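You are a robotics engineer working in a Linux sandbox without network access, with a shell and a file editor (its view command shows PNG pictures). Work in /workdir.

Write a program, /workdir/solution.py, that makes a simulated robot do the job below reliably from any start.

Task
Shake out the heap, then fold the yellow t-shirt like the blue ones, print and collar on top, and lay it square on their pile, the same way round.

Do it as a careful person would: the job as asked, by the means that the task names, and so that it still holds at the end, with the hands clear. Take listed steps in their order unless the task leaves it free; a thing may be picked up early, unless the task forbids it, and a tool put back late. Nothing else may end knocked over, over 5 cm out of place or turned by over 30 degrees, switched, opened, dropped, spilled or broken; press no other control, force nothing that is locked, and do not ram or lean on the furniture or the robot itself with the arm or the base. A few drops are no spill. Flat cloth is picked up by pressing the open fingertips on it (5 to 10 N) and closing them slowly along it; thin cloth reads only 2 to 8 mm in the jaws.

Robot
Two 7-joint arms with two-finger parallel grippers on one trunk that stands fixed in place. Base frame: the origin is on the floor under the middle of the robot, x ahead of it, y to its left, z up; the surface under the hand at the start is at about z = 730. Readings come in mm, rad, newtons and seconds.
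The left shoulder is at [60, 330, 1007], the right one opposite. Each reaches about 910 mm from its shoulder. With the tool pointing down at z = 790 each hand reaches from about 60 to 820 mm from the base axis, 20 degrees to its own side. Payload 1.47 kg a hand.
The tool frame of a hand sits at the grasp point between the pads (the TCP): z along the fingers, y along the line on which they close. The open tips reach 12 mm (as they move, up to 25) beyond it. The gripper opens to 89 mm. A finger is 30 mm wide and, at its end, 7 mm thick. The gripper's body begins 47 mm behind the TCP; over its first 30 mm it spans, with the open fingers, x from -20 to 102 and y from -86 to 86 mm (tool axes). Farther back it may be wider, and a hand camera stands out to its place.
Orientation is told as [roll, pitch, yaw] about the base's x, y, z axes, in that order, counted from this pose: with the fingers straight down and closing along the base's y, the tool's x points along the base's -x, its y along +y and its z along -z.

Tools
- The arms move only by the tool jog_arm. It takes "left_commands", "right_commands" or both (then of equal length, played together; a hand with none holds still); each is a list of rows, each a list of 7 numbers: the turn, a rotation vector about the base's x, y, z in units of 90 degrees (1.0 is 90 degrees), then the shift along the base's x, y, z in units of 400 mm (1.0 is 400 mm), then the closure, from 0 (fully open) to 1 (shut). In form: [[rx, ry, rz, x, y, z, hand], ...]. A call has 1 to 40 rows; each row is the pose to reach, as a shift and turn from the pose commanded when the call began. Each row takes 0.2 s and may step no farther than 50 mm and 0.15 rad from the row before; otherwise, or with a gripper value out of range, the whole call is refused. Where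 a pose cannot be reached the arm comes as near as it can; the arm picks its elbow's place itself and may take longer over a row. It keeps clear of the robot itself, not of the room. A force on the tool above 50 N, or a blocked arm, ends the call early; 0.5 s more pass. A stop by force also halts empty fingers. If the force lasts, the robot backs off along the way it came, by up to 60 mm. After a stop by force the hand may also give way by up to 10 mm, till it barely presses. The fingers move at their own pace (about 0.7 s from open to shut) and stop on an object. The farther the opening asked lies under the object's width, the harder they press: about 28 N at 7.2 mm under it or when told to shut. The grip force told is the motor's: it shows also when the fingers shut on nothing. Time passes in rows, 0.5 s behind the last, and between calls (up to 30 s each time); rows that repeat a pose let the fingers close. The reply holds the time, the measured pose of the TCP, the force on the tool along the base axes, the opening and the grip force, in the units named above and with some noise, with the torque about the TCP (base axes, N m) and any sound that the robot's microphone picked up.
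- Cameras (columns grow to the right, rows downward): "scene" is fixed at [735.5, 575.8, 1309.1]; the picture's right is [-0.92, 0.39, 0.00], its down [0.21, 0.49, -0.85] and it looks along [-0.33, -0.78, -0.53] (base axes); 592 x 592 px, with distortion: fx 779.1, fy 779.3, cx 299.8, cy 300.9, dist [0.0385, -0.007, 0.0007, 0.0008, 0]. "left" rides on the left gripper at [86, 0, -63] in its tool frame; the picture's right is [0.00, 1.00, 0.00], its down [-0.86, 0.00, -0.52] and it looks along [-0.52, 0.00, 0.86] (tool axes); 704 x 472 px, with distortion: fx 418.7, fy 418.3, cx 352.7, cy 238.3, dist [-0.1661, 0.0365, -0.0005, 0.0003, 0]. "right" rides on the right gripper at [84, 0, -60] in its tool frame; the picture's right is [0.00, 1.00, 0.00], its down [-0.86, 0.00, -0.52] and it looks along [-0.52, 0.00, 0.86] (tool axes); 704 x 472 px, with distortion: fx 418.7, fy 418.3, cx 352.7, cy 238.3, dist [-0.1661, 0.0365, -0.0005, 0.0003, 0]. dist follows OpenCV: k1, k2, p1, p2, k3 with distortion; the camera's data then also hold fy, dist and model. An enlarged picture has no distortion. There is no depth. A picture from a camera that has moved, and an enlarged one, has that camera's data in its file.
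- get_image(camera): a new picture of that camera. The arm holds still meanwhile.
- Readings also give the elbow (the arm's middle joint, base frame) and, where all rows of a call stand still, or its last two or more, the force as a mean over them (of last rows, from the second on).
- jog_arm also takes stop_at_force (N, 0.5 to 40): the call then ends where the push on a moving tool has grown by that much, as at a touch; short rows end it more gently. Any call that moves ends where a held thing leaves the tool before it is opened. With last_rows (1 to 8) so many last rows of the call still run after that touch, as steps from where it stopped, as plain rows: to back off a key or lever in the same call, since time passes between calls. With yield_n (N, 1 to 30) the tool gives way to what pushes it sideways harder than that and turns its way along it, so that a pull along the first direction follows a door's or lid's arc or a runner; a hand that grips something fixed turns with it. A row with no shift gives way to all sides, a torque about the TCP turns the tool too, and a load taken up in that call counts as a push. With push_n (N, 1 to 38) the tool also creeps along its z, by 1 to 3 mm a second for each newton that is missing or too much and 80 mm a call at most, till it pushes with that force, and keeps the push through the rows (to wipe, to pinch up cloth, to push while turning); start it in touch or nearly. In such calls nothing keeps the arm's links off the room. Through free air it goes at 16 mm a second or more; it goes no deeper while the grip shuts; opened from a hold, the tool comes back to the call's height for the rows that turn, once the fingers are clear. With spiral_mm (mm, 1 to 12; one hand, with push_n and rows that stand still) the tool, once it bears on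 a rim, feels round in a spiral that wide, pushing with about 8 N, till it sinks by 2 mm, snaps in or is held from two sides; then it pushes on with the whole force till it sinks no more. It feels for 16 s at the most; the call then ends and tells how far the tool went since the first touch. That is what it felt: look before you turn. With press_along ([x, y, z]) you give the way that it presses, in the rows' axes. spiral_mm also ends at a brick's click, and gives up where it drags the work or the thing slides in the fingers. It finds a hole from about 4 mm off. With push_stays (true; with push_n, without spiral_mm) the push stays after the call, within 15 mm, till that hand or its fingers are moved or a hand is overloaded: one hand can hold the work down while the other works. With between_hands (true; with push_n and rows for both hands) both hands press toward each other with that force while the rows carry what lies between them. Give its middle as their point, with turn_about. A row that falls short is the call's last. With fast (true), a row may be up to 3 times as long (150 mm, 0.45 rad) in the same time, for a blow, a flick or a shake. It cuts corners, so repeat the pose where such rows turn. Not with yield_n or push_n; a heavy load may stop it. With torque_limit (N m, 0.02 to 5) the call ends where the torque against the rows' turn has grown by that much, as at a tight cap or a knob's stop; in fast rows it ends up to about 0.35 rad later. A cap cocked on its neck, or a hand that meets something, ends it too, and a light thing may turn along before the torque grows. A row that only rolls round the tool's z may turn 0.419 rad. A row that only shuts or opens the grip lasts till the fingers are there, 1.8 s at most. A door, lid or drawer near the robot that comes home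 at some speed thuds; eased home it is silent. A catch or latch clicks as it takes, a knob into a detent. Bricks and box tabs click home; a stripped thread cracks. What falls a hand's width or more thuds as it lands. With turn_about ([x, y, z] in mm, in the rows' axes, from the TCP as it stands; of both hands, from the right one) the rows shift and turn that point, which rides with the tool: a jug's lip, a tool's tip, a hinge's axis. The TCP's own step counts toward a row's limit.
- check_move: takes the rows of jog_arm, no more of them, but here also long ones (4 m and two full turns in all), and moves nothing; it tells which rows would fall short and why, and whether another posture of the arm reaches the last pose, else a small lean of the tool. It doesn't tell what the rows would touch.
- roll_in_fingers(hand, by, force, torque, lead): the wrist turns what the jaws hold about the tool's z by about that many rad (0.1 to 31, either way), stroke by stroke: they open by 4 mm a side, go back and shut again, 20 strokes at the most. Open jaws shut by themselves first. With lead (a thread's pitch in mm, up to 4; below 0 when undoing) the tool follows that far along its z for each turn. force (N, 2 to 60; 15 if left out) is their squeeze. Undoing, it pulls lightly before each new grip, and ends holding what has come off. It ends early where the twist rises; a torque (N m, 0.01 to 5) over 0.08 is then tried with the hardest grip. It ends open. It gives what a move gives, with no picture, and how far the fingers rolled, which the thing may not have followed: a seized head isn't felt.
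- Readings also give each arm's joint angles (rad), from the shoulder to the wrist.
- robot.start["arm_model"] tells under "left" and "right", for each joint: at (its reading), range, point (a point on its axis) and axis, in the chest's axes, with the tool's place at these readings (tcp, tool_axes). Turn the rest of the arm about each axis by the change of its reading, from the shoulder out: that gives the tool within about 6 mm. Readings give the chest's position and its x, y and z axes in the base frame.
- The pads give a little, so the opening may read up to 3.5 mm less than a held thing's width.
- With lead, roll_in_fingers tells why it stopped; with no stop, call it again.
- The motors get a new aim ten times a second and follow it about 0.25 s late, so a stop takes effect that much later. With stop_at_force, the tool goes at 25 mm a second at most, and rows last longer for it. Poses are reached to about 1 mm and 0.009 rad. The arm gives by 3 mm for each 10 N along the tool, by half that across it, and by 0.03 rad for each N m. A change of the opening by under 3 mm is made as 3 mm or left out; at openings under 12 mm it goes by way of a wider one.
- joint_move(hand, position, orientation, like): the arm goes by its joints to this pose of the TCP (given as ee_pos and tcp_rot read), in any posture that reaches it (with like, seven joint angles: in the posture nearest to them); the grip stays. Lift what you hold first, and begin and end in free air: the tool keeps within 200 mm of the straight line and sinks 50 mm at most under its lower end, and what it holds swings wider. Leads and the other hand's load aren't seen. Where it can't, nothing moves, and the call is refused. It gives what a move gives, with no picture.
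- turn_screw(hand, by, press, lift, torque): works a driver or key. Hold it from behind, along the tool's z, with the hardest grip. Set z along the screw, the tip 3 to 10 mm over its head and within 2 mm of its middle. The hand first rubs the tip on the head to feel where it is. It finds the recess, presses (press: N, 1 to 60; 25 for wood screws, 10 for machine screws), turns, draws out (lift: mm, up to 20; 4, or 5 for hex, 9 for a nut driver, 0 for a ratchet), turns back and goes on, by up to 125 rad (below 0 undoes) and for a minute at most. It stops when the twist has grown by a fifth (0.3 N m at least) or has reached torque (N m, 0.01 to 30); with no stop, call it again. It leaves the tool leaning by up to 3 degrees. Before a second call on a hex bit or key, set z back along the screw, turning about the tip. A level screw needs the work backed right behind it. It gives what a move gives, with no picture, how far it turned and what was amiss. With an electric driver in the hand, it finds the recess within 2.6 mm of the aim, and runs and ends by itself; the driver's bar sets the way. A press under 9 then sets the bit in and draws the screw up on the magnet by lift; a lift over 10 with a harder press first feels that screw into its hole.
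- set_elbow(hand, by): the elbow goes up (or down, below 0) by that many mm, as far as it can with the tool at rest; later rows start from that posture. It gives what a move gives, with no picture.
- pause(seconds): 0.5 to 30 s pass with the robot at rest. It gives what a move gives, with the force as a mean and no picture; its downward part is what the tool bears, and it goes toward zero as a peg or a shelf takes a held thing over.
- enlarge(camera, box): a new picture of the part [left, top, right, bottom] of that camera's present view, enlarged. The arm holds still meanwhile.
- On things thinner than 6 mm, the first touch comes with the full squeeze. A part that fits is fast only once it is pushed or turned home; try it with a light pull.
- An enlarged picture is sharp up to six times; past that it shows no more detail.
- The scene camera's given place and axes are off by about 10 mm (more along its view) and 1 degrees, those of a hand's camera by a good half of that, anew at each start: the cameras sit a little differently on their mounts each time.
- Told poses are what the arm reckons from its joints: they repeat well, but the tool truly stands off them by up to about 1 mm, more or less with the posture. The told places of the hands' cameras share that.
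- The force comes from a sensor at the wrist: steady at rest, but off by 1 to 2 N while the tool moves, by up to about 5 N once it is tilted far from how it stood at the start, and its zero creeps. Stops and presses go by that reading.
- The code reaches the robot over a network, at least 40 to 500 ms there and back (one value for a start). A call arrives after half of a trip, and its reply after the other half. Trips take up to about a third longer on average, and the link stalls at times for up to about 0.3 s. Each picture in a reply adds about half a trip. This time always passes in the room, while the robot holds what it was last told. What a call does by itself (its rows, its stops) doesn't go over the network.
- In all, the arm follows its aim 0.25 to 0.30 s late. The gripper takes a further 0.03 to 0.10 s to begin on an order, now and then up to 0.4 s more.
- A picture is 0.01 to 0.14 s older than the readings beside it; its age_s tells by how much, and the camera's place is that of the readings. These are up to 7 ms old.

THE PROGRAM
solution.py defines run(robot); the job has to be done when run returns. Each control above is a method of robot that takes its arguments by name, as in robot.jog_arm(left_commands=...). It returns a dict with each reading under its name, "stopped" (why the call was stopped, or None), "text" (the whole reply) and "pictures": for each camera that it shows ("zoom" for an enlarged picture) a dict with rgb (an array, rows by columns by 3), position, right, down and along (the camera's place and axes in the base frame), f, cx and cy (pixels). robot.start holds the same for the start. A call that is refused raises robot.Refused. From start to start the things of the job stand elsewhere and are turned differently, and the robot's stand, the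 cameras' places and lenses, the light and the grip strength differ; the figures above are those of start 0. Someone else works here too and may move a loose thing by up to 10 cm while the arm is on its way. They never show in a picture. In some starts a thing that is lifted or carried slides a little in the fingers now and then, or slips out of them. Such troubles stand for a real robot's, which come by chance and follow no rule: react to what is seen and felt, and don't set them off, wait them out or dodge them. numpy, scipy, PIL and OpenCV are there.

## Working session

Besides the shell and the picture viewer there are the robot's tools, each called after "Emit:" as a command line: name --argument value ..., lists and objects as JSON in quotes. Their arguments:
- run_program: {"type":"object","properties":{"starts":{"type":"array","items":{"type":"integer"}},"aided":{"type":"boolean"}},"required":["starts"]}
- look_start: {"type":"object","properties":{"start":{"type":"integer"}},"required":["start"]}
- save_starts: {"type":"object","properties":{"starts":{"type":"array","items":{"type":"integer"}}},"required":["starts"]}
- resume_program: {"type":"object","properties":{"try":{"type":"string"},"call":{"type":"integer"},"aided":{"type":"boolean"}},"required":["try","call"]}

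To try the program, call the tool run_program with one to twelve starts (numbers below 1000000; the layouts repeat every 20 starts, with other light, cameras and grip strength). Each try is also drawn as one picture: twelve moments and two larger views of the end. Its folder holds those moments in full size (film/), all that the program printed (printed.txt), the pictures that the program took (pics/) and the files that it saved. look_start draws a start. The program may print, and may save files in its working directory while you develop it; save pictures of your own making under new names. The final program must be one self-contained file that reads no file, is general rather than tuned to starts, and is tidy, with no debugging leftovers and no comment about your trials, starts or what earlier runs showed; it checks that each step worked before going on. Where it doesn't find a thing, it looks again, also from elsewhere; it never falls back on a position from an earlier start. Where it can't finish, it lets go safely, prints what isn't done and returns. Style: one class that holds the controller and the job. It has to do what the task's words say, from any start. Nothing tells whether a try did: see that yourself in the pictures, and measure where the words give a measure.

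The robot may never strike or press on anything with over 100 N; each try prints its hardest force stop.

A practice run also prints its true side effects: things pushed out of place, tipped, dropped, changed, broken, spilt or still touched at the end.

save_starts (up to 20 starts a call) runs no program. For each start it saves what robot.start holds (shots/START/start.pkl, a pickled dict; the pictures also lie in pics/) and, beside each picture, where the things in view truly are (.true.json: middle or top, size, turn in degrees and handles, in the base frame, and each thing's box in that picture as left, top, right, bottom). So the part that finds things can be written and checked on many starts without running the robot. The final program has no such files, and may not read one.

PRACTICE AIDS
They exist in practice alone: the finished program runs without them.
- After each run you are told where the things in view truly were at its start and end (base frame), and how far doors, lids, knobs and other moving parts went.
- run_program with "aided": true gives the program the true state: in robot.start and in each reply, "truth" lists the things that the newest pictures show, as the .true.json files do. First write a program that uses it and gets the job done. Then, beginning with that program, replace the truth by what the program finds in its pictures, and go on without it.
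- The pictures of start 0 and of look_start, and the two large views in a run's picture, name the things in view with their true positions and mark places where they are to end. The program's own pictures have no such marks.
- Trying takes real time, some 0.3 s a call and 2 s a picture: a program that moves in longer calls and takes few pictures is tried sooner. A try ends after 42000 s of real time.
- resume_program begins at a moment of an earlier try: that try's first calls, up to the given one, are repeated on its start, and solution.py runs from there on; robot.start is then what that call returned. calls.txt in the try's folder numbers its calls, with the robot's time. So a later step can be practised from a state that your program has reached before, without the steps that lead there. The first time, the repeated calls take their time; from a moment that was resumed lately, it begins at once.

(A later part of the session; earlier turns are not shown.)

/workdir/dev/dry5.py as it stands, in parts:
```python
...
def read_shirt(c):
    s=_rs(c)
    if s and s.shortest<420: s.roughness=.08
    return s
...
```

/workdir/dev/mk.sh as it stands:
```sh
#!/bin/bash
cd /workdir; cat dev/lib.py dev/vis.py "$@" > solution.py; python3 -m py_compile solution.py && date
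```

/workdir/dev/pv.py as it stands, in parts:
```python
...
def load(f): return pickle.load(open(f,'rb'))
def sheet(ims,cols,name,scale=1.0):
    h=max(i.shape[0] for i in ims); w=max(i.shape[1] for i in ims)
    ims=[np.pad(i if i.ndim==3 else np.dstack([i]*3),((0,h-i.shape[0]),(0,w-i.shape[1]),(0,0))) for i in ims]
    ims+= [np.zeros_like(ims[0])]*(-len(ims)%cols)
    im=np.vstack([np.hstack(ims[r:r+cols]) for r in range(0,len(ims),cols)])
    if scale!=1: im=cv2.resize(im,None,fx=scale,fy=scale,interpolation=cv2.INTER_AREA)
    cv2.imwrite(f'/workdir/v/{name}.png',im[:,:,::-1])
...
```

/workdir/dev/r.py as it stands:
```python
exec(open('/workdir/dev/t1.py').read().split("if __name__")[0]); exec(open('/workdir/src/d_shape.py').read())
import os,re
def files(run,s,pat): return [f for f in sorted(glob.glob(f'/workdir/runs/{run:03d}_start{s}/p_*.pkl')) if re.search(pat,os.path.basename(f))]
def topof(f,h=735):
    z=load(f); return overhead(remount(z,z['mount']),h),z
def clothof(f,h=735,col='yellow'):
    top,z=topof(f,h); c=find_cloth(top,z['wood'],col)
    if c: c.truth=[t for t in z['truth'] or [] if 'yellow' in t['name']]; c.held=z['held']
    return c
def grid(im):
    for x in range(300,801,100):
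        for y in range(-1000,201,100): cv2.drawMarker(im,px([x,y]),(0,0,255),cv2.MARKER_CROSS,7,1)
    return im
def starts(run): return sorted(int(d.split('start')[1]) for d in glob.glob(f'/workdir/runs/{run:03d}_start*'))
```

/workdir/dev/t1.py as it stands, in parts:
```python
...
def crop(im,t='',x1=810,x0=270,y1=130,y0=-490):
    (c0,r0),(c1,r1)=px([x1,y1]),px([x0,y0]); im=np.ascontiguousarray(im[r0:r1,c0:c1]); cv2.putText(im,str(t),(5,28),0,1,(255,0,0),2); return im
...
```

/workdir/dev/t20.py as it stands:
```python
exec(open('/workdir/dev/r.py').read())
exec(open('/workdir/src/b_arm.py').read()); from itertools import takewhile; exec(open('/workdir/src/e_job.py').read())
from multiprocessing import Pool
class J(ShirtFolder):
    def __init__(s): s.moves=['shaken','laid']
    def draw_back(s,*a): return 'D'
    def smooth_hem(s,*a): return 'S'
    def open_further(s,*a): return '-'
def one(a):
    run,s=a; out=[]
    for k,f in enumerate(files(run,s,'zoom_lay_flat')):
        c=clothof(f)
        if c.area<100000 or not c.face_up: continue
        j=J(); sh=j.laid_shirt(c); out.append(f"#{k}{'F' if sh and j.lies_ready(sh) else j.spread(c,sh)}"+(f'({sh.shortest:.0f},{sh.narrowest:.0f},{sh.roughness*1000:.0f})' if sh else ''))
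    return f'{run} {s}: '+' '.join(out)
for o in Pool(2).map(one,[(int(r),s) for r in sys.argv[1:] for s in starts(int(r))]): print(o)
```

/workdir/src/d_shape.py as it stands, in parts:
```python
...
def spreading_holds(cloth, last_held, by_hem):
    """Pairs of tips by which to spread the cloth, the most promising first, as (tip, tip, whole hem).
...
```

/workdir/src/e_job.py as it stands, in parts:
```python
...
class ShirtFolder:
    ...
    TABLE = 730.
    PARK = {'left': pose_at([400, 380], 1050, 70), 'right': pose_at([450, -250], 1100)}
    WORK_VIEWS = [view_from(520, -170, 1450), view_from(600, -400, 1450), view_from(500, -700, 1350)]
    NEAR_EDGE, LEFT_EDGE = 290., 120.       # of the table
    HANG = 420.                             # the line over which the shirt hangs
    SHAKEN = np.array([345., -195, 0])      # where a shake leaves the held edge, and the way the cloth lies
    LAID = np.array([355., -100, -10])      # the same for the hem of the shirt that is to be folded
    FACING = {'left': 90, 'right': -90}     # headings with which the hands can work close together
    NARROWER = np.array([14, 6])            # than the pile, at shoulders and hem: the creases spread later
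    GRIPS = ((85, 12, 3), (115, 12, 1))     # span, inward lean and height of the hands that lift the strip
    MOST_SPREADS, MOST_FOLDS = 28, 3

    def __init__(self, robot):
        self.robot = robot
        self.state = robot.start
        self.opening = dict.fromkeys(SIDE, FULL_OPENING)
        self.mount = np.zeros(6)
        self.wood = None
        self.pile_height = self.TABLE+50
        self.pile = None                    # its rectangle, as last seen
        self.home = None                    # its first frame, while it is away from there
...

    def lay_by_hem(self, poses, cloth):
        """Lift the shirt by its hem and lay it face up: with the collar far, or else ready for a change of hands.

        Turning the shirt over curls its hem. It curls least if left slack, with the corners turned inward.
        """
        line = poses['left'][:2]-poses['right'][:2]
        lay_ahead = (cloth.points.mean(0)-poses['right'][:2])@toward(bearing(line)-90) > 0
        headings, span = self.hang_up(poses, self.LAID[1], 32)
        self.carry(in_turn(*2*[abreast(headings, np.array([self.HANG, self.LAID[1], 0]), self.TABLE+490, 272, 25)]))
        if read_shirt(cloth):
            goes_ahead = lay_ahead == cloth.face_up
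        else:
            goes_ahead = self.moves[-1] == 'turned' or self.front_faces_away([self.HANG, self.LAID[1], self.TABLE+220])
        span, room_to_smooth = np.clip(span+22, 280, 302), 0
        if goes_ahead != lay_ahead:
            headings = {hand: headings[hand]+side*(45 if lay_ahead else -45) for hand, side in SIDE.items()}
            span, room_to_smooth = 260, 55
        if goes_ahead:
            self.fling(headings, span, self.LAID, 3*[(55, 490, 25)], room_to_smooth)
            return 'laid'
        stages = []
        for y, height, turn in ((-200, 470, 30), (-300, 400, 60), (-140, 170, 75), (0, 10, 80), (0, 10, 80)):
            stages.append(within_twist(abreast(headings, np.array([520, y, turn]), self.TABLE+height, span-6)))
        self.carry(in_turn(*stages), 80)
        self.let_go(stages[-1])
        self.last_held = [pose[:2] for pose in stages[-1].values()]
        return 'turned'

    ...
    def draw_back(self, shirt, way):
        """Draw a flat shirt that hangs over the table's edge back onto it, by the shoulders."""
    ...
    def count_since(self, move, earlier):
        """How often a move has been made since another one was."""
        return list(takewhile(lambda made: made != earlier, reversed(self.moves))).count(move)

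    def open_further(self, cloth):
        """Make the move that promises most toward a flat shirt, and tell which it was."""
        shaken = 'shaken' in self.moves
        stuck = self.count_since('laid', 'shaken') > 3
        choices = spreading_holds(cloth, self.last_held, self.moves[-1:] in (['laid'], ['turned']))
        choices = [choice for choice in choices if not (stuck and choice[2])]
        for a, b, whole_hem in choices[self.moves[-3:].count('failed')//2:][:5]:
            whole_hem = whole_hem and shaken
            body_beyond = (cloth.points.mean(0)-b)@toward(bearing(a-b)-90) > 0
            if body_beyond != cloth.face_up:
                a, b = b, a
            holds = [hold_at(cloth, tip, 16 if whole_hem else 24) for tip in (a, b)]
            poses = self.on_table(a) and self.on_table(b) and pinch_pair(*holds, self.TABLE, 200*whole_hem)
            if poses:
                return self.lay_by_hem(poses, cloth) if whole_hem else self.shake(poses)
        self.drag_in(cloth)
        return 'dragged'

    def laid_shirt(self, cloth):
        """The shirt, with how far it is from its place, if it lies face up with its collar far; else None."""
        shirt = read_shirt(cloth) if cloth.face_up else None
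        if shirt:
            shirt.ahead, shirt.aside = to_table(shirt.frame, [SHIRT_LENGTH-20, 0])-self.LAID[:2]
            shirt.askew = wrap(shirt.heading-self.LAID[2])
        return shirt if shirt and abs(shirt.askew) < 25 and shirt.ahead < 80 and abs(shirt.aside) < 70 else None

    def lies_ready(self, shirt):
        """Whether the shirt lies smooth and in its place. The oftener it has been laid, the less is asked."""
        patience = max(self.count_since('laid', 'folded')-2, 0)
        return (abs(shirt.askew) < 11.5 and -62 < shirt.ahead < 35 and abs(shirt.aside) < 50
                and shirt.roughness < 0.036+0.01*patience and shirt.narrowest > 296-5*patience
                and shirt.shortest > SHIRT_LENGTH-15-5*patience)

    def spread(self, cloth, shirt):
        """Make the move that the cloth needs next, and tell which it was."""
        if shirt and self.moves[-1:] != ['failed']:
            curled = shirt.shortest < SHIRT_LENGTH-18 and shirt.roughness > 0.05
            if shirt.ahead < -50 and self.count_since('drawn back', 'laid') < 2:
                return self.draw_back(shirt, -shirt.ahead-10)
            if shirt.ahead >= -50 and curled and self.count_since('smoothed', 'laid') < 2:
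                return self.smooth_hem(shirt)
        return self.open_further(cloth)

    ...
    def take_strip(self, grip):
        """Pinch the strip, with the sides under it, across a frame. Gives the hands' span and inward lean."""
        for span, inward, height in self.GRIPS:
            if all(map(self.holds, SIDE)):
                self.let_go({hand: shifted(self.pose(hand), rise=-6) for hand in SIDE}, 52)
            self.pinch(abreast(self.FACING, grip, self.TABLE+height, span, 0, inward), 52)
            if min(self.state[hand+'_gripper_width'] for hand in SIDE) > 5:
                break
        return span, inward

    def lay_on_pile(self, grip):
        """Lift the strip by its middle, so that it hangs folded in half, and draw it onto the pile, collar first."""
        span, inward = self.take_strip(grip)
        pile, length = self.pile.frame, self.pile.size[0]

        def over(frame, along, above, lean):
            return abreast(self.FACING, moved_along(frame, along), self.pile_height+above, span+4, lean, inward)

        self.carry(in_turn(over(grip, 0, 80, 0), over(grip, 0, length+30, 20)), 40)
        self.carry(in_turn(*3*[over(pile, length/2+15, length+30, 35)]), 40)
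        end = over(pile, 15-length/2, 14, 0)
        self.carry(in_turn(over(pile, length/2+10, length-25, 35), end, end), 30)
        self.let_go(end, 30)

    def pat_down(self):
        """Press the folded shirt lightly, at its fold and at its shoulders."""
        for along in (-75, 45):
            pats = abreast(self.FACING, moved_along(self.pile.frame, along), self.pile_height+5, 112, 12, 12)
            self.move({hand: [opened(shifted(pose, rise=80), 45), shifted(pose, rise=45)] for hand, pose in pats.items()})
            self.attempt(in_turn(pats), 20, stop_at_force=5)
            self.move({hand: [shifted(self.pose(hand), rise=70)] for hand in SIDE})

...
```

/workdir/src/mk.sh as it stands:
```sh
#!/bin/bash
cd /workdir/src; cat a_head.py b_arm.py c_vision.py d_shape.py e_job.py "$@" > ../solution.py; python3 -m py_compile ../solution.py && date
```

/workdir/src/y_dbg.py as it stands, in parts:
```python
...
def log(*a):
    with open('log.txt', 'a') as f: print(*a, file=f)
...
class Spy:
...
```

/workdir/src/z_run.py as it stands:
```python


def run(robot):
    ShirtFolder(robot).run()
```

```bash
cd /workdir/src; python3 - <<'E'
p='e_job.py'; s=open(p).read()
def rep(a,b):
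    global s
    assert s.count(a)==1,(a,s.count(a)); s=s.replace(a,b)
rep("NARROWER = np.array([14, 6]) ","NARROWER = np.array([12, 3]) ")
rep("GRIPS = ((85, 12, 3), (115, 12, 1))     # span, inward lean and height of the hands that lift the strip",
    "GRIPS = ((85, 3), (95, 0))              # span and height of the hands that lift the strip, at each try\n    INWARD = 12                             # their lean toward each other")
rep('''        """Pinch the strip, with the sides under it, across a frame. Gives the hands' span and inward lean."""
        for span, inward, height in self.GRIPS:''','''        """Pinch the strip, with the sides under it, across a frame. Gives the hands' span."""
        for span, height in self.GRIPS:''')
rep("self.TABLE+height, span, 0, inward), 52)","self.TABLE+height, span, 0, self.INWARD), 52)")
rep("        return span, inward\n","        return span\n")
rep("span, inward = self.take_strip(grip)","span = self.take_strip(grip)")
rep("span+4, lean, inward)","span+4, lean, self.INWARD)")
rep("self.pile_height+5, 112, 12, 12)","self.pile_height+5, 112, 12, self.INWARD)")
rep('''        choices = spreading_holds(cloth, self.last_held, self.moves[-1:] in (['laid'], ['turned']))
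''','''        shirt = read_shirt(cloth)
        choices = [(*shirt.hem_tips, True)] if shirt else []
        choices += spreading_holds(cloth, self.last_held, self.moves[-1:] in (['laid'], ['turned']))
''')
rep("return self.lay_by_hem(poses, cloth) if whole_hem","return self.lay_by_hem(poses, cloth, bool(shirt)) if whole_hem")
rep("def lay_by_hem(self, poses, cloth):","def lay_by_hem(self, poses, cloth, lay_flat):")
rep("        if read_shirt(cloth):\n            goes_ahead","        if lay_flat:\n            goes_ahead")
rep("SHIRT_LENGTH-15-5*patience","SHIRT_LENGTH-19-5*patience")
rep('''            if shirt.ahead < -50 and self.count_since('drawn back', 'laid') < 2:
                return self.draw_back(shirt, -shirt.ahead-10)
            if shirt.ahead >= -50 and curled and''','''            overhang = max(-50-shirt.ahead, self.NEAR_EDGE-shirt.hem_tips[:, 0].min())
            if overhang > 5 and self.count_since('drawn back', 'laid') < 2:
                return self.draw_back(shirt, overhang+35)
            if overhang <= 5 and curled and''')
s=s.replace("cloth, lay_flat):","cloth, was_spread):").replace("        if lay_flat:\n","        if was_spread:\n")
open(p,'w').write(s)
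E
grep -n "except\|was_spread" e_job.py; cd ../dev; cat dry5.py; python3 t20.py 19
```

```text
84:        except self.robot.Refused:
116:        except self.robot.Refused:
277:    def lay_by_hem(self, poses, cloth, was_spread):
286:        if was_spread:
388:            except RuntimeError:
556:            except RuntimeError:
571:        except RuntimeError as more:
582:        except RuntimeError as trouble:
import sys; sys.path.insert(0,'/workdir/dev')
from mock import *
import cv2, json, time, re, traceback
os.makedirs('/tmp/mock',exist_ok=True); os.chdir('/tmp/mock'); open('log.txt','w')
exec(compile(open('/workdir/solution.py').read(),'solution.py','exec'))
WOOD = np.array([170., 150, 110])
def cell(p): return np.int32(((MAP_CORNER-p)/PIXEL)[..., ::-1].round())
def synth(frame, poly, colour='yellow', face=True):
    top = np.full(MAP_SHAPE+(3,), WOOD, np.uint8)
    cv2.fillPoly(top, [cell(to_table(frame, poly))], (190, 150, 40) if colour=='yellow' else (30,50,150))
    if face: cv2.circle(top, tuple(map(int,cell(to_table(frame,[141,-35])))), 18, (200,40,120), -1)
    c=find_cloth(top, WOOD, colour); return c
w,h=88,82
ONE=lambda s: np.array([(8,0),(0,48),(30,w),(437,h)]+[(u,-v) for u,v in HALF_SHIRT[:0:-1]], float)*[1,s]
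STRIP=np.array([(8,0),(0,48),(20,w),(437,h),(437,-h),(20,-w),(0,-48)], float)
PACK=np.array([(8,0),(0,48),(10,w),(216,w),(216,-w),(10,-w),(0,-48)], float)
def clothof(f,h=735):
    z=pickle.load(open(f,'rb')); return find_cloth(overhead(remount(z,z['mount']),h),z['wood'],'yellow')
_rs=read_shirt
def read_shirt(c):
    s=_rs(c)
    if s and s.shortest<420: s.roughness=.08
    return s
Base=globals().get('Trial',ShirtFolder)
class T(Base):
    MOST_FOLDS=2
    def holds(s,h): return s.opening[h]==0
    def look(s,colour,height,views):
        s.retire(views[0]); who=sys._getframe(1).f_code.co_name
        top=np.r_[to_table(s.true,[108,0]),s.true[2]+180]
        if colour=='blue': return synth(top,PACK,'blue')
        if who=='inspect': return synth(top+np.r_[s.errs.pop(0),0,0],PACK)
        if who=='return_pile': return synth(top,PACK)
        c=s.seq.pop(0)
        return synth(top,PACK) if c is None else c
    def slide_board(s,a,b): super().slide_board(a,b); s.true=np.array(b,float)
    def front_faces_away(s,m): super().front_faces_away(m); return s.away.pop(0)
    def put_down(s): print('put_down', traceback.format_exc().strip().split('\n')[-1]); super().put_down()
def one(st):
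    m=Mock(st,[f'/workdir/runs/005_start0/p_0{i}_v{i}.pkl' for i in range(4)]); m.last=m.start['pictures']['scene']
    m.say=lambda t,m=m,seen=set():(m.calls in seen) or (seen.add(m.calls),print(st,t[:130],[f.name for f in traceback.extract_stack() if f.filename=='solution.py'][-9:-4]))
    spy=Spy(m); job=spy.job=T(spy); job.wood=WOOD
    for hand in SIDE: job.unwind(hand)
    rng=np.random.default_rng(st)
    job.true=np.array([480,-780,rng.uniform(-30,30)]); job.pile=job.find_pile(job.true); print(st,'pile',job.pile.frame,job.pile.size,job.pile.emblem)
    def laid(x=325,e=1):
        th=-10+e*rng.uniform(-9,9); return np.r_[np.array([x,-100])+e*rng.uniform(-1,1,2)*[3,25]+437*toward(th),th+180]
    f1=laid(); f2=np.r_[np.array([520,20])-437*toward(80),80]; f3=laid(365); f4=laid(279); f5=laid(290); f6=laid(230)
    seq=lambda f:[synth(f,SHIRT),synth(f,ONE(-1)),synth(f,STRIP),synth(f,STRIP)]
    heap=clothof(sorted(glob.glob(f'/workdir/runs/015_start{[3,0,12,5,1,4][st%6]}/p_*zoom_lay_flat.pkl'))[0])
    job.seq=[heap,synth(f1,SHIRT,face=False),synth(f2,SHIRT),synth(f3,np.minimum(SHIRT,[395,999])),synth(f5,np.minimum(SHIRT,[415,999])),synth(f6,np.minimum(SHIRT,[380,999]))]+seq(f3)+[None,heap]+seq(f4)
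    job.away=[False,True,True]; job.errs=[35,5,5,5,5,5]; job.k=0; job.GRIPS=(A,B)[st%2] if 'VARIANTS' in globals() else job.GRIPS
    global find_hem
    def find_hem(cloth,corners):
        if cloth.area<120000: return None
        e=to_table(fit_shirt(cloth),[[437,158],[437,-158]]); return set(distance(np.array([c.tip for c in corners])[:,None],e).argmin(0))
    job.get_ready=job.measure_pile=lambda:None
    job.run(); print(st,job.moves,round(m.t),'s',m.calls,'calls')
from multiprocessing import Pool
Pool(2).map(one,list(map(int,sys.argv[1:])))
19 3: #2S(391,249,133) #3D(360,276,119) #4- #5-(437,293,68) #6-(428,293,56) #7F(428,299,31)
19 4: #2S(389,230,73) #3D(409,308,69) #4-(433,301,55) #5F(435,312,20)
19 5: #2S(390,235,98) #3S(406,303,65) #4D(394,265,82) #5- #6F(434,309,22)
19 6: #2S(400,261,122) #3S(411,291,84) #4D(385,227,96) #5S(410,305,69) #6F(432,306,20)
19 9: #2- #3F(432,302,22)
19 10: #2S(396,257,73) #3F(435,311,22)
19 13: #2S(395,249,127) #3F(429,307,30)
19 14: #2- #3F(434,303,21)
19 15: #6- #8S(379,49,89) #9D(329,28,238) #10S(347,172,87) #11S(376,276,74) #12S(417,301,50)
19 16: #3S(352,248,93) #4D(413,288,42) #10S(408,280,85) #11F(429,308,25)
19 18: #2S(389,194,96) #3D(417,307,63) #4-(431,310,93) #5F(436,311,20)
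19 19: #2S(387,213,71) #3F(420,304,31) #5S(236,63,108) #6S(305,187,90) #9- #10-(435,295,49)
```

```bash
cd /workdir/src; python3 - <<'E'
p='e_job.py'; s=open(p).read()
def rep(a,b,n=1):
    global s
    assert s.count(a)==n,(a,s.count(a)); s=s.replace(a,b)
rep("    MOST_SPREADS, MOST_FOLDS = 28, 3\n","    MOST_SPREADS, MOST_FOLDS = 28, 3\n    TROUBLES = (RuntimeError, ValueError)   # a step that didn't work; an outline that can't be measured\n")
rep("except RuntimeError","except self.TROUBLES",4)
open(p,'w').write(s)
E
./mk.sh y_dbg.py z_run.py; cd ../dev; time python3 dry5.py 0 1 2 3 2>&1 | cut -c1-260 | tail -40
```

```text
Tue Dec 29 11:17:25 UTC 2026
0 pile [ 479.9 -780.     8.4] [215.9 175.9] [-32.6  35.1]
put_down NoneType: None
0 ['shaken', 'turned', 'laid', 'smoothed', 'smoothed', 'drawn back', 'folded', 'shaken', 'folded'] 355 s 147 calls
2 pile [ 479.8 -779.9  -14.4] [215.3 176.6] [-33.4  35.2]
put_down NoneType: None
2 ['shaken', 'turned', 'laid', 'smoothed', 'smoothed', 'drawn back', 'folded', 'shaken', 'folded'] 351 s 145 calls
1 pile [ 479.9 -779.9    0.8] [216.1 175.1] [-33.2  35.3]
put_down NoneType: None
1 ['shaken', 'turned', 'laid', 'smoothed', 'smoothed', 'drawn back', 'folded', 'shaken', 'folded'] 354 s 147 calls
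3 pile [ 479.9 -780.1  -24.7] [216.  176.3] [-32.9  35.9]
put_down NoneType: None
3 ['shaken', 'turned', 'laid', 'smoothed', 'drawn back', 'drawn back', 'folded', 'shaken', 'folded'] 345 s 144 calls
real	0m45.474s
user	0m53.799s
sys	0m0.982s
```

```bash
cd /workdir/src; cat > x_log.py <<'E'

def show(box):
    return {k: np.round(np.array(v, float), 3 if k == 'roughness' else 2 if k == 'fill' else 0).tolist() for k, v in vars(box).items() if k != 'cloth'}
class Trial(ShirtFolder):
    def require(self, condition, trouble):
        if not condition: log('TROUBLE', trouble)
        super().require(condition, trouble)
    def lies_ready(self, shirt):
        ready = super().lies_ready(shirt); log('SHIRT', ready, show(shirt)); return ready
    def spread(self, cloth, shirt):
        move = super().spread(cloth, shirt); log('MOVE', move); return move
    def hang_up(self, poses, middle, opening):
        log('SPREAD', opening == 32, poses['left'].round().tolist(), poses['right'].round().tolist())
        return super().hang_up(poses, middle, opening)
    def fold_side(self, frame, side, shoulder, hem):
        log('SIDE', side, frame, np.round(shoulder), np.round(hem))
        super().fold_side(frame, side, shoulder, hem)
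    def fold_sides(self, cloth):
        cloth, strip = super().fold_sides(cloth); log('STRIP', show(strip)); return cloth, strip
    def fetch_pile(self, cloth):
        super().fetch_pile(cloth); log('PILE', self.home, show(self.pile), self.pile_height)
    def lay_on_pile(self, grip):
        log('GRIP', grip); super().lay_on_pile(grip)
    def inspect(self):
        packet = super().inspect(); log('PLACED', show(packet), len(packet.cloth.pink), len(self.pile.cloth.pink))
        return packet
def run(robot):
    import traceback
    spy = Spy(robot); job = spy.job = Trial(spy)
    try: job.run()
    except Exception as e:
        log(traceback.format_exc()); print('FAILED', repr(e))
    print(job.moves)
E
./mk.sh y_dbg.py x_log.py; cd ../dev; python3 dry5.py 0 2>&1 | cut -c1-260 | tail -5
```

```text
0 pile [ 479.9 -780.     8.4] [215.9 175.9] [-32.6  35.1]
put_down NoneType: None
0 ['shaken', 'turned', 'laid', 'smoothed', 'smoothed', 'drawn back', 'folded', 'shaken', 'folded'] 355 s 147 calls
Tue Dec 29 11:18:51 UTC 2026
```

Emit:
run_program --starts '[100,102,108,112,117,101,107,111,115,116,118,119]'

```text
start 100: the program ran to its end; ended at 876 s after 363 calls; force stops 0; side effects: none; picture: runs/020_start100/film.png
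truly, at the start (base frame, mm): yellow t-shirt middle [521.0, -155.0, 758.0], its own corners (two of the hem, then the upper outer ends) [[490.0, -97.0, 732.0], [448.0, -178.0, 732.0], [449.0, -219.0, 731.0], [549.0, -66.0, 731.0]], the middle of its top edge [575.0, -241.0, 732.0], 21% lying open
truly, at the end (base frame, mm): yellow t-shirt middle [473.0, -722.0, 794.0], its own corners (two of the hem, then the upper outer ends) [[546.0, -652.0, 795.0], [592.0, -750.0, 785.0], [492.0, -681.0, 793.0], [518.0, -709.0, 787.0]], the middle of its top edge [582.0, -692.0, 785.0], 28% lying open
['shaken', 'laid', 'smoothed', 'laid', 'folded', 'shaken', 'shaken', 'shaken', 'shaken', 'shaken', 'shaken', 'shaken', 'shaken', 'shaken', 'shaken', 'shaken', 'shaken', 'shaken', 'turned', 'laid', 'folded']

start 102: the program ran to its end; ended at 343 s after 156 calls; force stops 0; side effects: none; picture: runs/020_start102/film.png
truly, at the start (base frame, mm): yellow t-shirt middle [514.0, -163.0, 758.0], its own corners (two of the hem, then the upper outer ends) [[449.0, -156.0, 732.0], [493.0, -237.0, 732.0], [527.0, -258.0, 731.0], [457.0, -89.0, 731.0]], the middle of its top edge [616.0, -166.0, 732.0], 20% lying open
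truly, at the end (base frame, mm): yellow t-shirt middle [498.0, -752.0, 796.0], its own corners (two of the hem, then the upper outer ends) [[576.0, -722.0, 789.0], [599.0, -816.0, 791.0], [542.0, -726.0, 802.0], [554.0, -741.0, 791.0]], the middle of its top edge [608.0, -763.0, 784.0], 27% lying open
['shaken', 'shaken', 'laid', 'smoothed', 'drawn back', 'smoothed', 'laid', 'folded']

start 108: the program ran to its end; ended at 827 s after 307 calls; force stops 0; side effects: none; picture: runs/020_start108/film.png
truly, at the start (base frame, mm): yellow t-shirt middle [516.0, -171.0, 758.0], its own corners (two of the hem, then the upper outer ends) [[465.0, -212.0, 732.0], [553.0, -238.0, 732.0], [593.0, -229.0, 731.0], [423.0, -160.0, 731.0]], the middle of its top edge [590.0, -101.0, 732.0], 20% lying open
truly, at the end (base frame, mm): yellow t-shirt middle [435.0, -201.0, 737.0], its own corners (two of the hem, then the upper outer ends) [[564.0, -18.0, 732.0], [311.0, 10.0, 739.0], [455.0, -243.0, 731.0], [621.0, -335.0, 742.0]], the middle of its top edge [376.0, -388.0, 732.0], 63% lying open
Not done: shaking out, folding and stacking the shirt, because the shirt doesn't come to lie flat.
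['shaken', 'shaken', 'shaken', 'shaken', 'shaken', 'shaken', 'turned', 'laid', 'laid', 'shaken', 'shaken', 'shaken', 'shaken', 'laid', 'shaken', 'shaken', 'shaken', 'shaken', 'shaken', 'shaken', 'shaken', 'shaken', 'shaken', 'shaken', 'shaken', 'shaken', 'turned', 'shaken']

start 112: the program ran to its end; ended at 1048 s after 476 calls; force stops 0; side effects: none; picture: runs/020_start112/film.png
truly, at the start (base frame, mm): yellow t-shirt middle [533.0, -172.0, 758.0], its own corners (two of the hem, then the upper outer ends) [[585.0, -212.0, 732.0], [589.0, -120.0, 732.0], [571.0, -84.0, 731.0], [545.0, -265.0, 731.0]], the middle of its top edge [447.0, -117.0, 732.0], 20% lying open
truly, at the end (base frame, mm): yellow t-shirt middle [449.0, -762.0, 795.0], its own corners (two of the hem, then the upper outer ends) [[522.0, -702.0, 792.0], [561.0, -824.0, 784.0], [487.0, -737.0, 799.0], [489.0, -766.0, 788.0]], the middle of its top edge [560.0, -739.0, 784.0], 28% lying open
['shaken', 'shaken', 'laid', 'smoothed', 'drawn back', 'laid', 'laid', 'folded', 'shaken', 'shaken', 'shaken', 'shaken', 'turned', 'laid', 'laid', 'laid', 'folded', 'shaken', 'shaken', 'shaken', 'laid', 'smoothed', 'drawn back', 'smoothed', 'drawn back', 'laid', 'folded']

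start 117: the program ran to its end; ended at 396 s after 155 calls; force stops 0; side effects: none; picture: runs/020_start117/film.png
truly, at the start (base frame, mm): yellow t-shirt middle [531.0, -156.0, 758.0], its own corners (two of the hem, then the upper outer ends) [[561.0, -98.0, 732.0], [470.0, -109.0, 732.0], [438.0, -133.0, 731.0], [620.0, -129.0, 731.0]], the middle of its top edge [490.0, -249.0, 732.0], 20% lying open
truly, at the end (base frame, mm): yellow t-shirt middle [518.0, -777.0, 795.0], its own corners (two of the hem, then the upper outer ends) [[615.0, -732.0, 785.0], [597.0, -812.0, 789.0], [560.0, -769.0, 793.0], [550.0, -772.0, 807.0]], the middle of its top edge [629.0, -772.0, 784.0], 28% lying open
['shaken', 'laid', 'smoothed', 'drawn back', 'smoothed', 'drawn back', 'laid', 'folded']

start 101: the program ran to its end; ended at 331 s after 159 calls; force stops 0; side effects: none; picture: runs/020_start101/film.png
truly, at the start (base frame, mm): yellow t-shirt middle [538.0, -153.0, 757.0], its own corners (two of the hem, then the upper outer ends) [[542.0, -144.0, 731.0], [496.0, -181.0, 731.0], [465.0, -205.0, 732.0], [610.0, -97.0, 731.0]], the middle of its top edge [431.0, -160.0, 733.0], 25% lying open
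truly, at the end (base frame, mm): yellow t-shirt middle [518.0, -751.0, 795.0], its own corners (two of the hem, then the upper outer ends) [[570.0, -672.0, 785.0], [621.0, -768.0, 789.0], [543.0, -697.0, 801.0], [563.0, -733.0, 798.0]], the middle of its top edge [619.0, -706.0, 784.0], 29% lying open
['shaken', 'failed', 'laid', 'smoothed', 'drawn back', 'smoothed', 'drawn back', 'laid', 'folded']

start 107: the program ran to its end; ended at 342 s after 169 calls; force stops 0; side effects: none; picture: runs/020_start107/film.png
truly, at the start (base frame, mm): yellow t-shirt middle [515.0, -151.0, 757.0], its own corners (two of the hem, then the upper outer ends) [[506.0, -146.0, 731.0], [537.0, -195.0, 731.0], [558.0, -230.0, 732.0], [468.0, -72.0, 731.0]], the middle of its top edge [508.0, -258.0, 733.0], 24% lying open
truly, at the end (base frame, mm): yellow t-shirt middle [498.0, -731.0, 794.0], its own corners (two of the hem, then the upper outer ends) [[598.0, -678.0, 784.0], [584.0, -773.0, 787.0], [542.0, -687.0, 794.0], [537.0, -734.0, 795.0]], the middle of its top edge [610.0, -754.0, 784.0], 28% lying open
['shaken', 'laid', 'smoothed', 'drawn back', 'laid', 'smoothed', 'drawn back', 'laid', 'folded']

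start 111: the program ran to its end; ended at 403 s after 171 calls; force stops 0; side effects: none; picture: runs/020_start111/film.png
truly, at the start (base frame, mm): yellow t-shirt middle [509.0, -159.0, 757.0], its own corners (two of the hem, then the upper outer ends) [[498.0, -161.0, 731.0], [553.0, -182.0, 731.0], [590.0, -198.0, 732.0], [424.0, -124.0, 731.0]], the middle of its top edge [567.0, -250.0, 733.0], 24% lying open
truly, at the end (base frame, mm): yellow t-shirt middle [480.0, -782.0, 795.0], its own corners (two of the hem, then the upper outer ends) [[551.0, -730.0, 793.0], [561.0, -844.0, 790.0], [530.0, -801.0, 794.0], [520.0, -774.0, 794.0]], the middle of its top edge [591.0, -799.0, 784.0], 29% lying open
['shaken', 'laid', 'smoothed', 'drawn back', 'smoothed', 'drawn back', 'laid', 'laid', 'folded']

start 115: the program ran to its end; ended at 761 s after 317 calls; force stops 0; side effects: none; picture: runs/020_start115/film.png
truly, at the start (base frame, mm): yellow t-shirt middle [518.0, -173.0, 758.0], its own corners (two of the hem, then the upper outer ends) [[482.0, -228.0, 732.0], [573.0, -227.0, 732.0], [608.0, -206.0, 731.0], [426.0, -190.0, 731.0]], the middle of its top edge [569.0, -85.0, 732.0], 20% lying open; die sandwich leaflet middle [959.0, 386.0, 863.0], turned -90.0 degrees
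truly, at the end (base frame, mm): yellow t-shirt middle [331.0, -244.0, 746.0], its own corners (two of the hem, then the upper outer ends) [[343.0, 22.0, 733.0], [457.0, -184.0, 740.0], [377.0, -393.0, 735.0], [383.0, -307.0, 739.0]], the middle of its top edge [370.0, -370.0, 748.0], 29% lying open
Not done: shaking out, folding and stacking the shirt, because the shirt doesn't come to lie flat.
['shaken', 'turned', 'laid', 'laid', 'laid', 'laid', 'shaken', 'laid', 'laid', 'laid', 'laid', 'shaken', 'laid', 'smoothed', 'drawn back', 'laid', 'laid', 'laid', 'shaken', 'laid', 'laid', 'drawn back', 'shaken', 'shaken', 'shaken', 'shaken', 'shaken', 'shaken']

start 116: the program ran to its end; ended at 332 s after 150 calls; force stops 0; side effects: none; picture: runs/020_start116/film.png
truly, at the start (base frame, mm): yellow t-shirt middle [531.0, -174.0, 758.0], its own corners (two of the hem, then the upper outer ends) [[573.0, -224.0, 732.0], [598.0, -136.0, 732.0], [588.0, -96.0, 731.0], [521.0, -267.0, 731.0]], the middle of its top edge [460.0, -100.0, 732.0], 21% lying open
truly, at the end (base frame, mm): yellow t-shirt middle [506.0, -841.0, 795.0], its own corners (two of the hem, then the upper outer ends) [[564.0, -774.0, 786.0], [573.0, -846.0, 801.0], [565.0, -855.0, 789.0], [541.0, -821.0, 789.0]], the middle of its top edge [612.0, -800.0, 784.0], 29% lying open
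['shaken', 'shaken', 'shaken', 'turned', 'laid', 'folded']

start 118: the program ran to its end; ended at 563 s after 249 calls; force stops 0; side effects: none; picture: runs/020_start118/film.png
truly, at the start (base frame, mm): yellow t-shirt middle [513.0, -153.0, 757.0], its own corners (two of the hem, then the upper outer ends) [[503.0, -149.0, 731.0], [542.0, -193.0, 731.0], [568.0, -224.0, 732.0], [454.0, -83.0, 731.0]], the middle of its top edge [523.0, -259.0, 733.0], 24% lying open
truly, at the end (base frame, mm): yellow t-shirt middle [485.0, -829.0, 794.0], its own corners (two of the hem, then the upper outer ends) [[550.0, -775.0, 792.0], [568.0, -850.0, 788.0], [536.0, -769.0, 803.0], [542.0, -796.0, 786.0]], the middle of its top edge [603.0, -817.0, 784.0], 30% lying open
['shaken', 'laid', 'smoothed', 'drawn back', 'laid', 'smoothed', 'drawn back', 'shaken', 'shaken', 'shaken', 'shaken', 'shaken', 'laid', 'smoothed', 'drawn back', 'laid', 'folded']

start 119: the program ran to its end; ended at 1003 s after 439 calls; force stops 0; side effects: none; picture: runs/020_start119/film.png
truly, at the start (base frame, mm): yellow t-shirt middle [539.0, -154.0, 757.0], its own corners (two of the hem, then the upper outer ends) [[543.0, -145.0, 731.0], [495.0, -178.0, 731.0], [462.0, -200.0, 732.0], [615.0, -104.0, 731.0]], the middle of its top edge [431.0, -152.0, 733.0], 24% lying open
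truly, at the end (base frame, mm): yellow t-shirt middle [469.0, -737.0, 794.0], its own corners (two of the hem, then the upper outer ends) [[539.0, -642.0, 787.0], [576.0, -759.0, 786.0], [509.0, -690.0, 799.0], [515.0, -731.0, 788.0]], the middle of its top edge [579.0, -719.0, 785.0], 29% lying open
['shaken', 'laid', 'smoothed', 'drawn back', 'laid', 'laid', 'folded', 'shaken', 'shaken', 'laid', 'smoothed', 'laid', 'folded', 'shaken', 'shaken', 'shaken', 'shaken', 'shaken', 'shaken', 'shaken', 'turned', 'laid', 'folded']
```

```bash
cd /workdir/dev; for s in 100 112 119 101 102 107 111 116 117 118; do echo == $s; grep -E "TROUBLE|STRIP|PLACED|SHIRT True" ../runs/020_start$s/log.txt | cut -c1-330; grep -A6 GRIP ../runs/020_start$s/log.txt | grep "jog pinch" | sed -E 's/.* w([0-9.]+) .* w([0-9.]+) .*/   jaws \1 \2/'; tail -1 ../runs/020_start$s/log.txt | cut -c1-30; done
```

```text
== 100
SHIRT True {'frame': [770.0, -180.0, 170.0], 'heading': -10.0, 'length': 437.0, 'shortest': 436.0, 'hem_tips': [[364.0, 49.0], [313.0, -247.0]], 'narrowest': 299.0, 'roughness': 0.034, 'ahead': 4.0, 'aside': -10.0, 'askew': 0.0}
STRIP {'frame': [544.0, -137.0, -12.0], 'size': [424.0, 169.0], 'fill': 1.01, 'sticking_out': 15.0}
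PLACED {'frame': [449.0, -370.0, 1.0], 'size': [229.0, 189.0], 'fill': 0.99, 'sticking_out': 16.0, 'overall': [231.0, 201.0], 'emblem': [-23.0, 40.0], 'neat': 0.0, 'square': 1.0} 976 1630
TROUBLE the shirt isn't folded neatly
SHIRT True {'frame': [771.0, -168.0, 171.0], 'heading': -9.0, 'length': 436.0, 'shortest': 433.0, 'hem_tips': [[360.0, 50.0], [313.0, -249.0]], 'narrowest': 312.0, 'roughness': 0.019, 'ahead': 4.0, 'aside': -1.0, 'askew': 1.0}
STRIP {'frame': [546.0, -122.0, -8.0], 'size': [427.0, 171.0], 'fill': 1.01, 'sticking_out': 12.0}
PLACED {'frame': [448.0, -350.0, -0.0], 'size': [232.0, 188.0], 'fill': 0.99, 'sticking_out': 14.0, 'overall': [234.0, 196.0], 'emblem': [-31.0, 30.0], 'neat': 1.0, 'square': 1.0} 1024 1618
   jaws 8.2 7.1
   jaws 7.1 6.5
[875.8 real 17037] jog retire 
== 112
SHIRT True {'frame': [773.0, -172.0, 170.0], 'heading': -10.0, 'length': 436.0, 'shortest': 434.0, 'hem_tips': [[364.0, 50.0], [315.0, -250.0]], 'narrowest': 306.0, 'roughness': 0.034, 'ahead': 7.0, 'aside': -2.0, 'askew': 0.0}
STRIP {'frame': [549.0, -133.0, -9.0], 'size': [424.0, 171.0], 'fill': 1.01, 'sticking_out': 11.0}
PLACED {'frame': [454.0, -366.0, -10.0], 'size': [233.0, 197.0], 'fill': 0.98, 'sticking_out': 17.0, 'overall': [239.0, 207.0], 'emblem': [-33.0, 28.0], 'neat': 0.0, 'square': 0.0} 997 1612
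TROUBLE the shirt isn't folded neatly
SHIRT True {'frame': [759.0, -142.0, 174.0], 'heading': -6.0, 'length': 434.0, 'shortest': 432.0, 'hem_tips': [[360.0, 54.0], [305.0, -238.0]], 'narrowest': 307.0, 'roughness': 0.035, 'ahead': -11.0, 'aside': 4.0, 'askew': 4.0}
STRIP {'frame': [534.0, -114.0, -4.0], 'size': [421.0, 174.0], 'fill': 1.01, 'sticking_out': 10.0}
PLACED {'frame': [449.0, -347.0, -9.0], 'size': [235.0, 198.0], 'fill': 0.97, 'sticking_out': 15.0, 'overall': [239.0, 208.0], 'emblem': [-30.0, 27.0], 'neat': 1.0, 'square': 0.0} 976 1597
TROUBLE the shirt doesn't lie square on the pile
SHIRT True {'frame': [772.0, -173.0, 170.0], 'heading': -10.0, 'length': 427.0, 'shortest': 424.0, 'hem_tips': [[367.0, 57.0], [318.0, -242.0]], 'narrowest': 305.0, 'roughness': 0.035, 'ahead': 6.0, 'aside': -1.0, 'askew': 0.0}
STRIP {'frame': [552.0, -124.0, -10.0], 'size': [423.0, 173.0], 'fill': 1.0, 'sticking_out': 9.0}
PLACED {'frame': [451.0, -354.0, -2.0], 'size': [230.0, 186.0], 'fill': 0.99, 'sticking_out': 11.0, 'overall': [232.0, 198.0], 'emblem': [-29.0, 23.0], 'neat': 1.0, 'square': 1.0} 1013 1601
   jaws 6.4 6.4
   jaws 6.0 6.8
   jaws 6.0 6.4
[1048.3 real 19661] jog retire
== 119
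SHIRT True {'frame': [770.0, -181.0, 169.0], 'heading': -11.0, 'length': 438.0, 'shortest': 437.0, 'hem_tips': [[369.0, 56.0], [314.0, -244.0]], 'narrowest': 304.0, 'roughness': 0.029, 'ahead': 6.0, 'aside': -2.0, 'askew': -1.0}
STRIP {'frame': [549.0, -126.0, -11.0], 'size': [425.0, 169.0], 'fill': 1.01, 'sticking_out': 12.0}
PLACED {'frame': [450.0, -363.0, -3.0], 'size': [231.0, 187.0], 'fill': 0.99, 'sticking_out': 16.0, 'overall': [234.0, 200.0], 'emblem': [-24.0, 25.0], 'neat': 0.0, 'square': 1.0} 969 1616
TROUBLE the shirt isn't folded neatly
SHIRT True {'frame': [768.0, -184.0, 169.0], 'heading': -11.0, 'length': 435.0, 'shortest': 434.0, 'hem_tips': [[367.0, 53.0], [311.0, -248.0]], 'narrowest': 304.0, 'roughness': 0.023, 'ahead': 4.0, 'aside': -6.0, 'askew': -1.0}
STRIP {'frame': [547.0, -143.0, -11.0], 'size': [428.0, 164.0], 'fill': 1.02, 'sticking_out': 13.0}
PLACED {'frame': [449.0, -369.0, -2.0], 'size': [229.0, 184.0], 'fill': 0.99, 'sticking_out': 18.0, 'overall': [234.0, 197.0], 'emblem': [-30.0, 28.0], 'neat': 0.0, 'square': 1.0} 1020 1620
TROUBLE the shirt isn't folded neatly
SHIRT True {'frame': [773.0, -162.0, 172.0], 'heading': -8.0, 'length': 438.0, 'shortest': 437.0, 'hem_tips': [[361.0, 56.0], [317.0, -249.0]], 'narrowest': 310.0, 'roughness': 0.022, 'ahead': 6.0, 'aside': -0.0, 'askew': 2.0}
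STRIP {'frame': [549.0, -122.0, -9.0], 'size': [427.0, 170.0], 'fill': 1.01, 'sticking_out': 9.0}
PLACED {'frame': [448.0, -355.0, -5.0], 'size': [229.0, 189.0], 'fill': 0.98, 'sticking_out': 10.0, 'overall': [232.0, 200.0], 'emblem': [-25.0, 22.0], 'neat': 1.0, 'square': 1.0} 1022 1605
   jaws 6.5 6.5
   jaws 6.8 6.8
   jaws 6.0 6.0
[1003.0 real 18641] jog retire
== 101
TROUBLE the cloth slipped from the fingers
SHIRT True {'frame': [766.0, -188.0, 168.0], 'heading': -12.0, 'length': 430.0, 'shortest': 424.0, 'hem_tips': [[369.0, 56.0], [307.0, -243.0]], 'narrowest': 312.0, 'roughness': 0.019, 'ahead': 3.0, 'aside': -3.0, 'askew': -2.0}
STRIP {'frame': [546.0, -140.0, -12.0], 'size': [421.0, 177.0], 'fill': 1.01, 'sticking_out': 10.0}
PLACED {'frame': [449.0, -373.0, 2.0], 'size': [232.0, 191.0], 'fill': 0.99, 'sticking_out': 11.0, 'overall': [233.0, 196.0], 'emblem': [-22.0, 33.0], 'neat': 1.0, 'square': 1.0} 990 1654
   jaws 7.9 7.2
[331.1 real 7008] jog retire n
== 102
SHIRT True {'frame': [772.0, -173.0, 170.0], 'heading': -10.0, 'length': 436.0, 'shortest': 435.0, 'hem_tips': [[370.0, 57.0], [313.0, -251.0]], 'narrowest': 309.0, 'roughness': 0.021, 'ahead': 6.0, 'aside': 0.0, 'askew': -0.0}
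STRIP {'frame': [549.0, -127.0, -10.0], 'size': [427.0, 168.0], 'fill': 1.01, 'sticking_out': 10.0}
PLACED {'frame': [448.0, -363.0, 1.0], 'size': [232.0, 181.0], 'fill': 0.99, 'sticking_out': 13.0, 'overall': [234.0, 192.0], 'emblem': [-26.0, 31.0], 'neat': 1.0, 'square': 1.0} 1001 1634
   jaws 6.0 6.5
[343.1 real 6923] jog retire n
== 107
SHIRT True {'frame': [774.0, -174.0, 169.0], 'heading': -11.0, 'length': 430.0, 'shortest': 424.0, 'hem_tips': [[365.0, 57.0], [315.0, -235.0]], 'narrowest': 304.0, 'roughness': 0.039, 'ahead': 10.0, 'aside': 8.0, 'askew': -1.0}
STRIP {'frame': [549.0, -114.0, -10.0], 'size': [423.0, 170.0], 'fill': 1.0, 'sticking_out': 11.0}
PLACED {'frame': [444.0, -344.0, 4.0], 'size': [234.0, 183.0], 'fill': 1.0, 'sticking_out': 13.0, 'overall': [236.0, 197.0], 'emblem': [-24.0, 27.0], 'neat': 1.0, 'square': 1.0} 1005 1641
   jaws 6.5 6.5
[341.5 real 6507] jog retire n
== 111
SHIRT True {'frame': [766.0, -181.0, 169.0], 'heading': -11.0, 'length': 436.0, 'shortest': 435.0, 'hem_tips': [[365.0, 46.0], [310.0, -243.0]], 'narrowest': 300.0, 'roughness': 0.028, 'ahead': 1.0, 'aside': -4.0, 'askew': -1.0}
STRIP {'frame': [548.0, -129.0, -9.0], 'size': [422.0, 173.0], 'fill': 1.01, 'sticking_out': 10.0}
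PLACED {'frame': [451.0, -358.0, -1.0], 'size': [232.0, 193.0], 'fill': 0.97, 'sticking_out': 11.0, 'overall': [234.0, 199.0], 'emblem': [-17.0, 25.0], 'neat': 1.0, 'square': 1.0} 984 1631
   jaws 6.7 7.3
[403.2 real 7505] jog retire n
== 116
SHIRT True {'frame': [765.0, -169.0, 171.0], 'heading': -9.0, 'length': 434.0, 'shortest': 434.0, 'hem_tips': [[357.0, 56.0], [310.0, -249.0]], 'narrowest': 311.0, 'roughness': 0.033, 'ahead': -1.0, 'aside': -3.0, 'askew': 1.0}
STRIP {'frame': [540.0, -135.0, -9.0], 'size': [421.0, 174.0], 'fill': 1.01, 'sticking_out': 12.0}
PLACED {'frame': [447.0, -361.0, 2.0], 'size': [233.0, 190.0], 'fill': 0.99, 'sticking_out': 13.0, 'overall': [235.0, 197.0], 'emblem': [-23.0, 34.0], 'neat': 1.0, 'square': 1.0} 1039 1628
   jaws 6.6 6.2
[332.4 real 7133] jog retire n
== 117
SHIRT True {'frame': [774.0, -182.0, 170.0], 'heading': -10.0, 'length': 435.0, 'shortest': 433.0, 'hem_tips': [[363.0, 45.0], [316.0, -253.0]], 'narrowest': 308.0, 'roughness': 0.02, 'ahead': 8.0, 'aside': -11.0, 'askew': 0.0}
STRIP {'frame': [549.0, -133.0, -11.0], 'size': [423.0, 168.0], 'fill': 1.02, 'sticking_out': 12.0}
PLACED {'frame': [446.0, -357.0, 10.0], 'size': [229.0, 189.0], 'fill': 0.97, 'sticking_out': 12.0, 'overall': [234.0, 198.0], 'emblem': [-23.0, 35.0], 'neat': 1.0, 'square': 1.0} 899 1638
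   jaws 7.6 7.6
[396.2 real 7527] jog retire n
== 118
SHIRT True {'frame': [746.0, -195.0, 168.0], 'heading': -12.0, 'length': 439.0, 'shortest': 438.0, 'hem_tips': [[349.0, 52.0], [283.0, -253.0]], 'narrowest': 314.0, 'roughness': 0.022, 'ahead': -18.0, 'aside': -10.0, 'askew': -2.0}
STRIP {'frame': [523.0, -142.0, -12.0], 'size': [422.0, 174.0], 'fill': 1.01, 'sticking_out': 9.0}
PLACED {'frame': [447.0, -379.0, 0.0], 'size': [236.0, 188.0], 'fill': 1.0, 'sticking_out': 12.0, 'overall': [239.0, 205.0], 'emblem': [-16.0, 29.0], 'neat': 1.0, 'square': 1.0} 1009 1633
   jaws 6.5 7.2
[562.9 real 10706] jog retire 
```

```bash
cd /workdir/dev; cat > t33.py <<'E'
exec(open('/workdir/dev/r.py').read())
run=int(sys.argv[1]); ims=[]
for s in starts(run):
    L=open(f'/workdir/runs/{run:03d}_start{s}/log.txt').read()
    ok=re.findall(r"'sticking_out': ([\d.]+), 'overall'.*?'neat': (\d).*?'square': (\d)",L)
    for g,o in zip(files(run,s,'zoom_inspect'),ok):
        c=load(g)['position']; ims.append(crop(topof(g,794)[0],f'{s} {o[0]} n{o[1]} s{o[2]}',c[0]+170,c[0]-130,c[1]+150,c[1]-150))
sheet(ims,5,'a',1.5)
E
python3 t33.py 20
```

```text
(no output)
```

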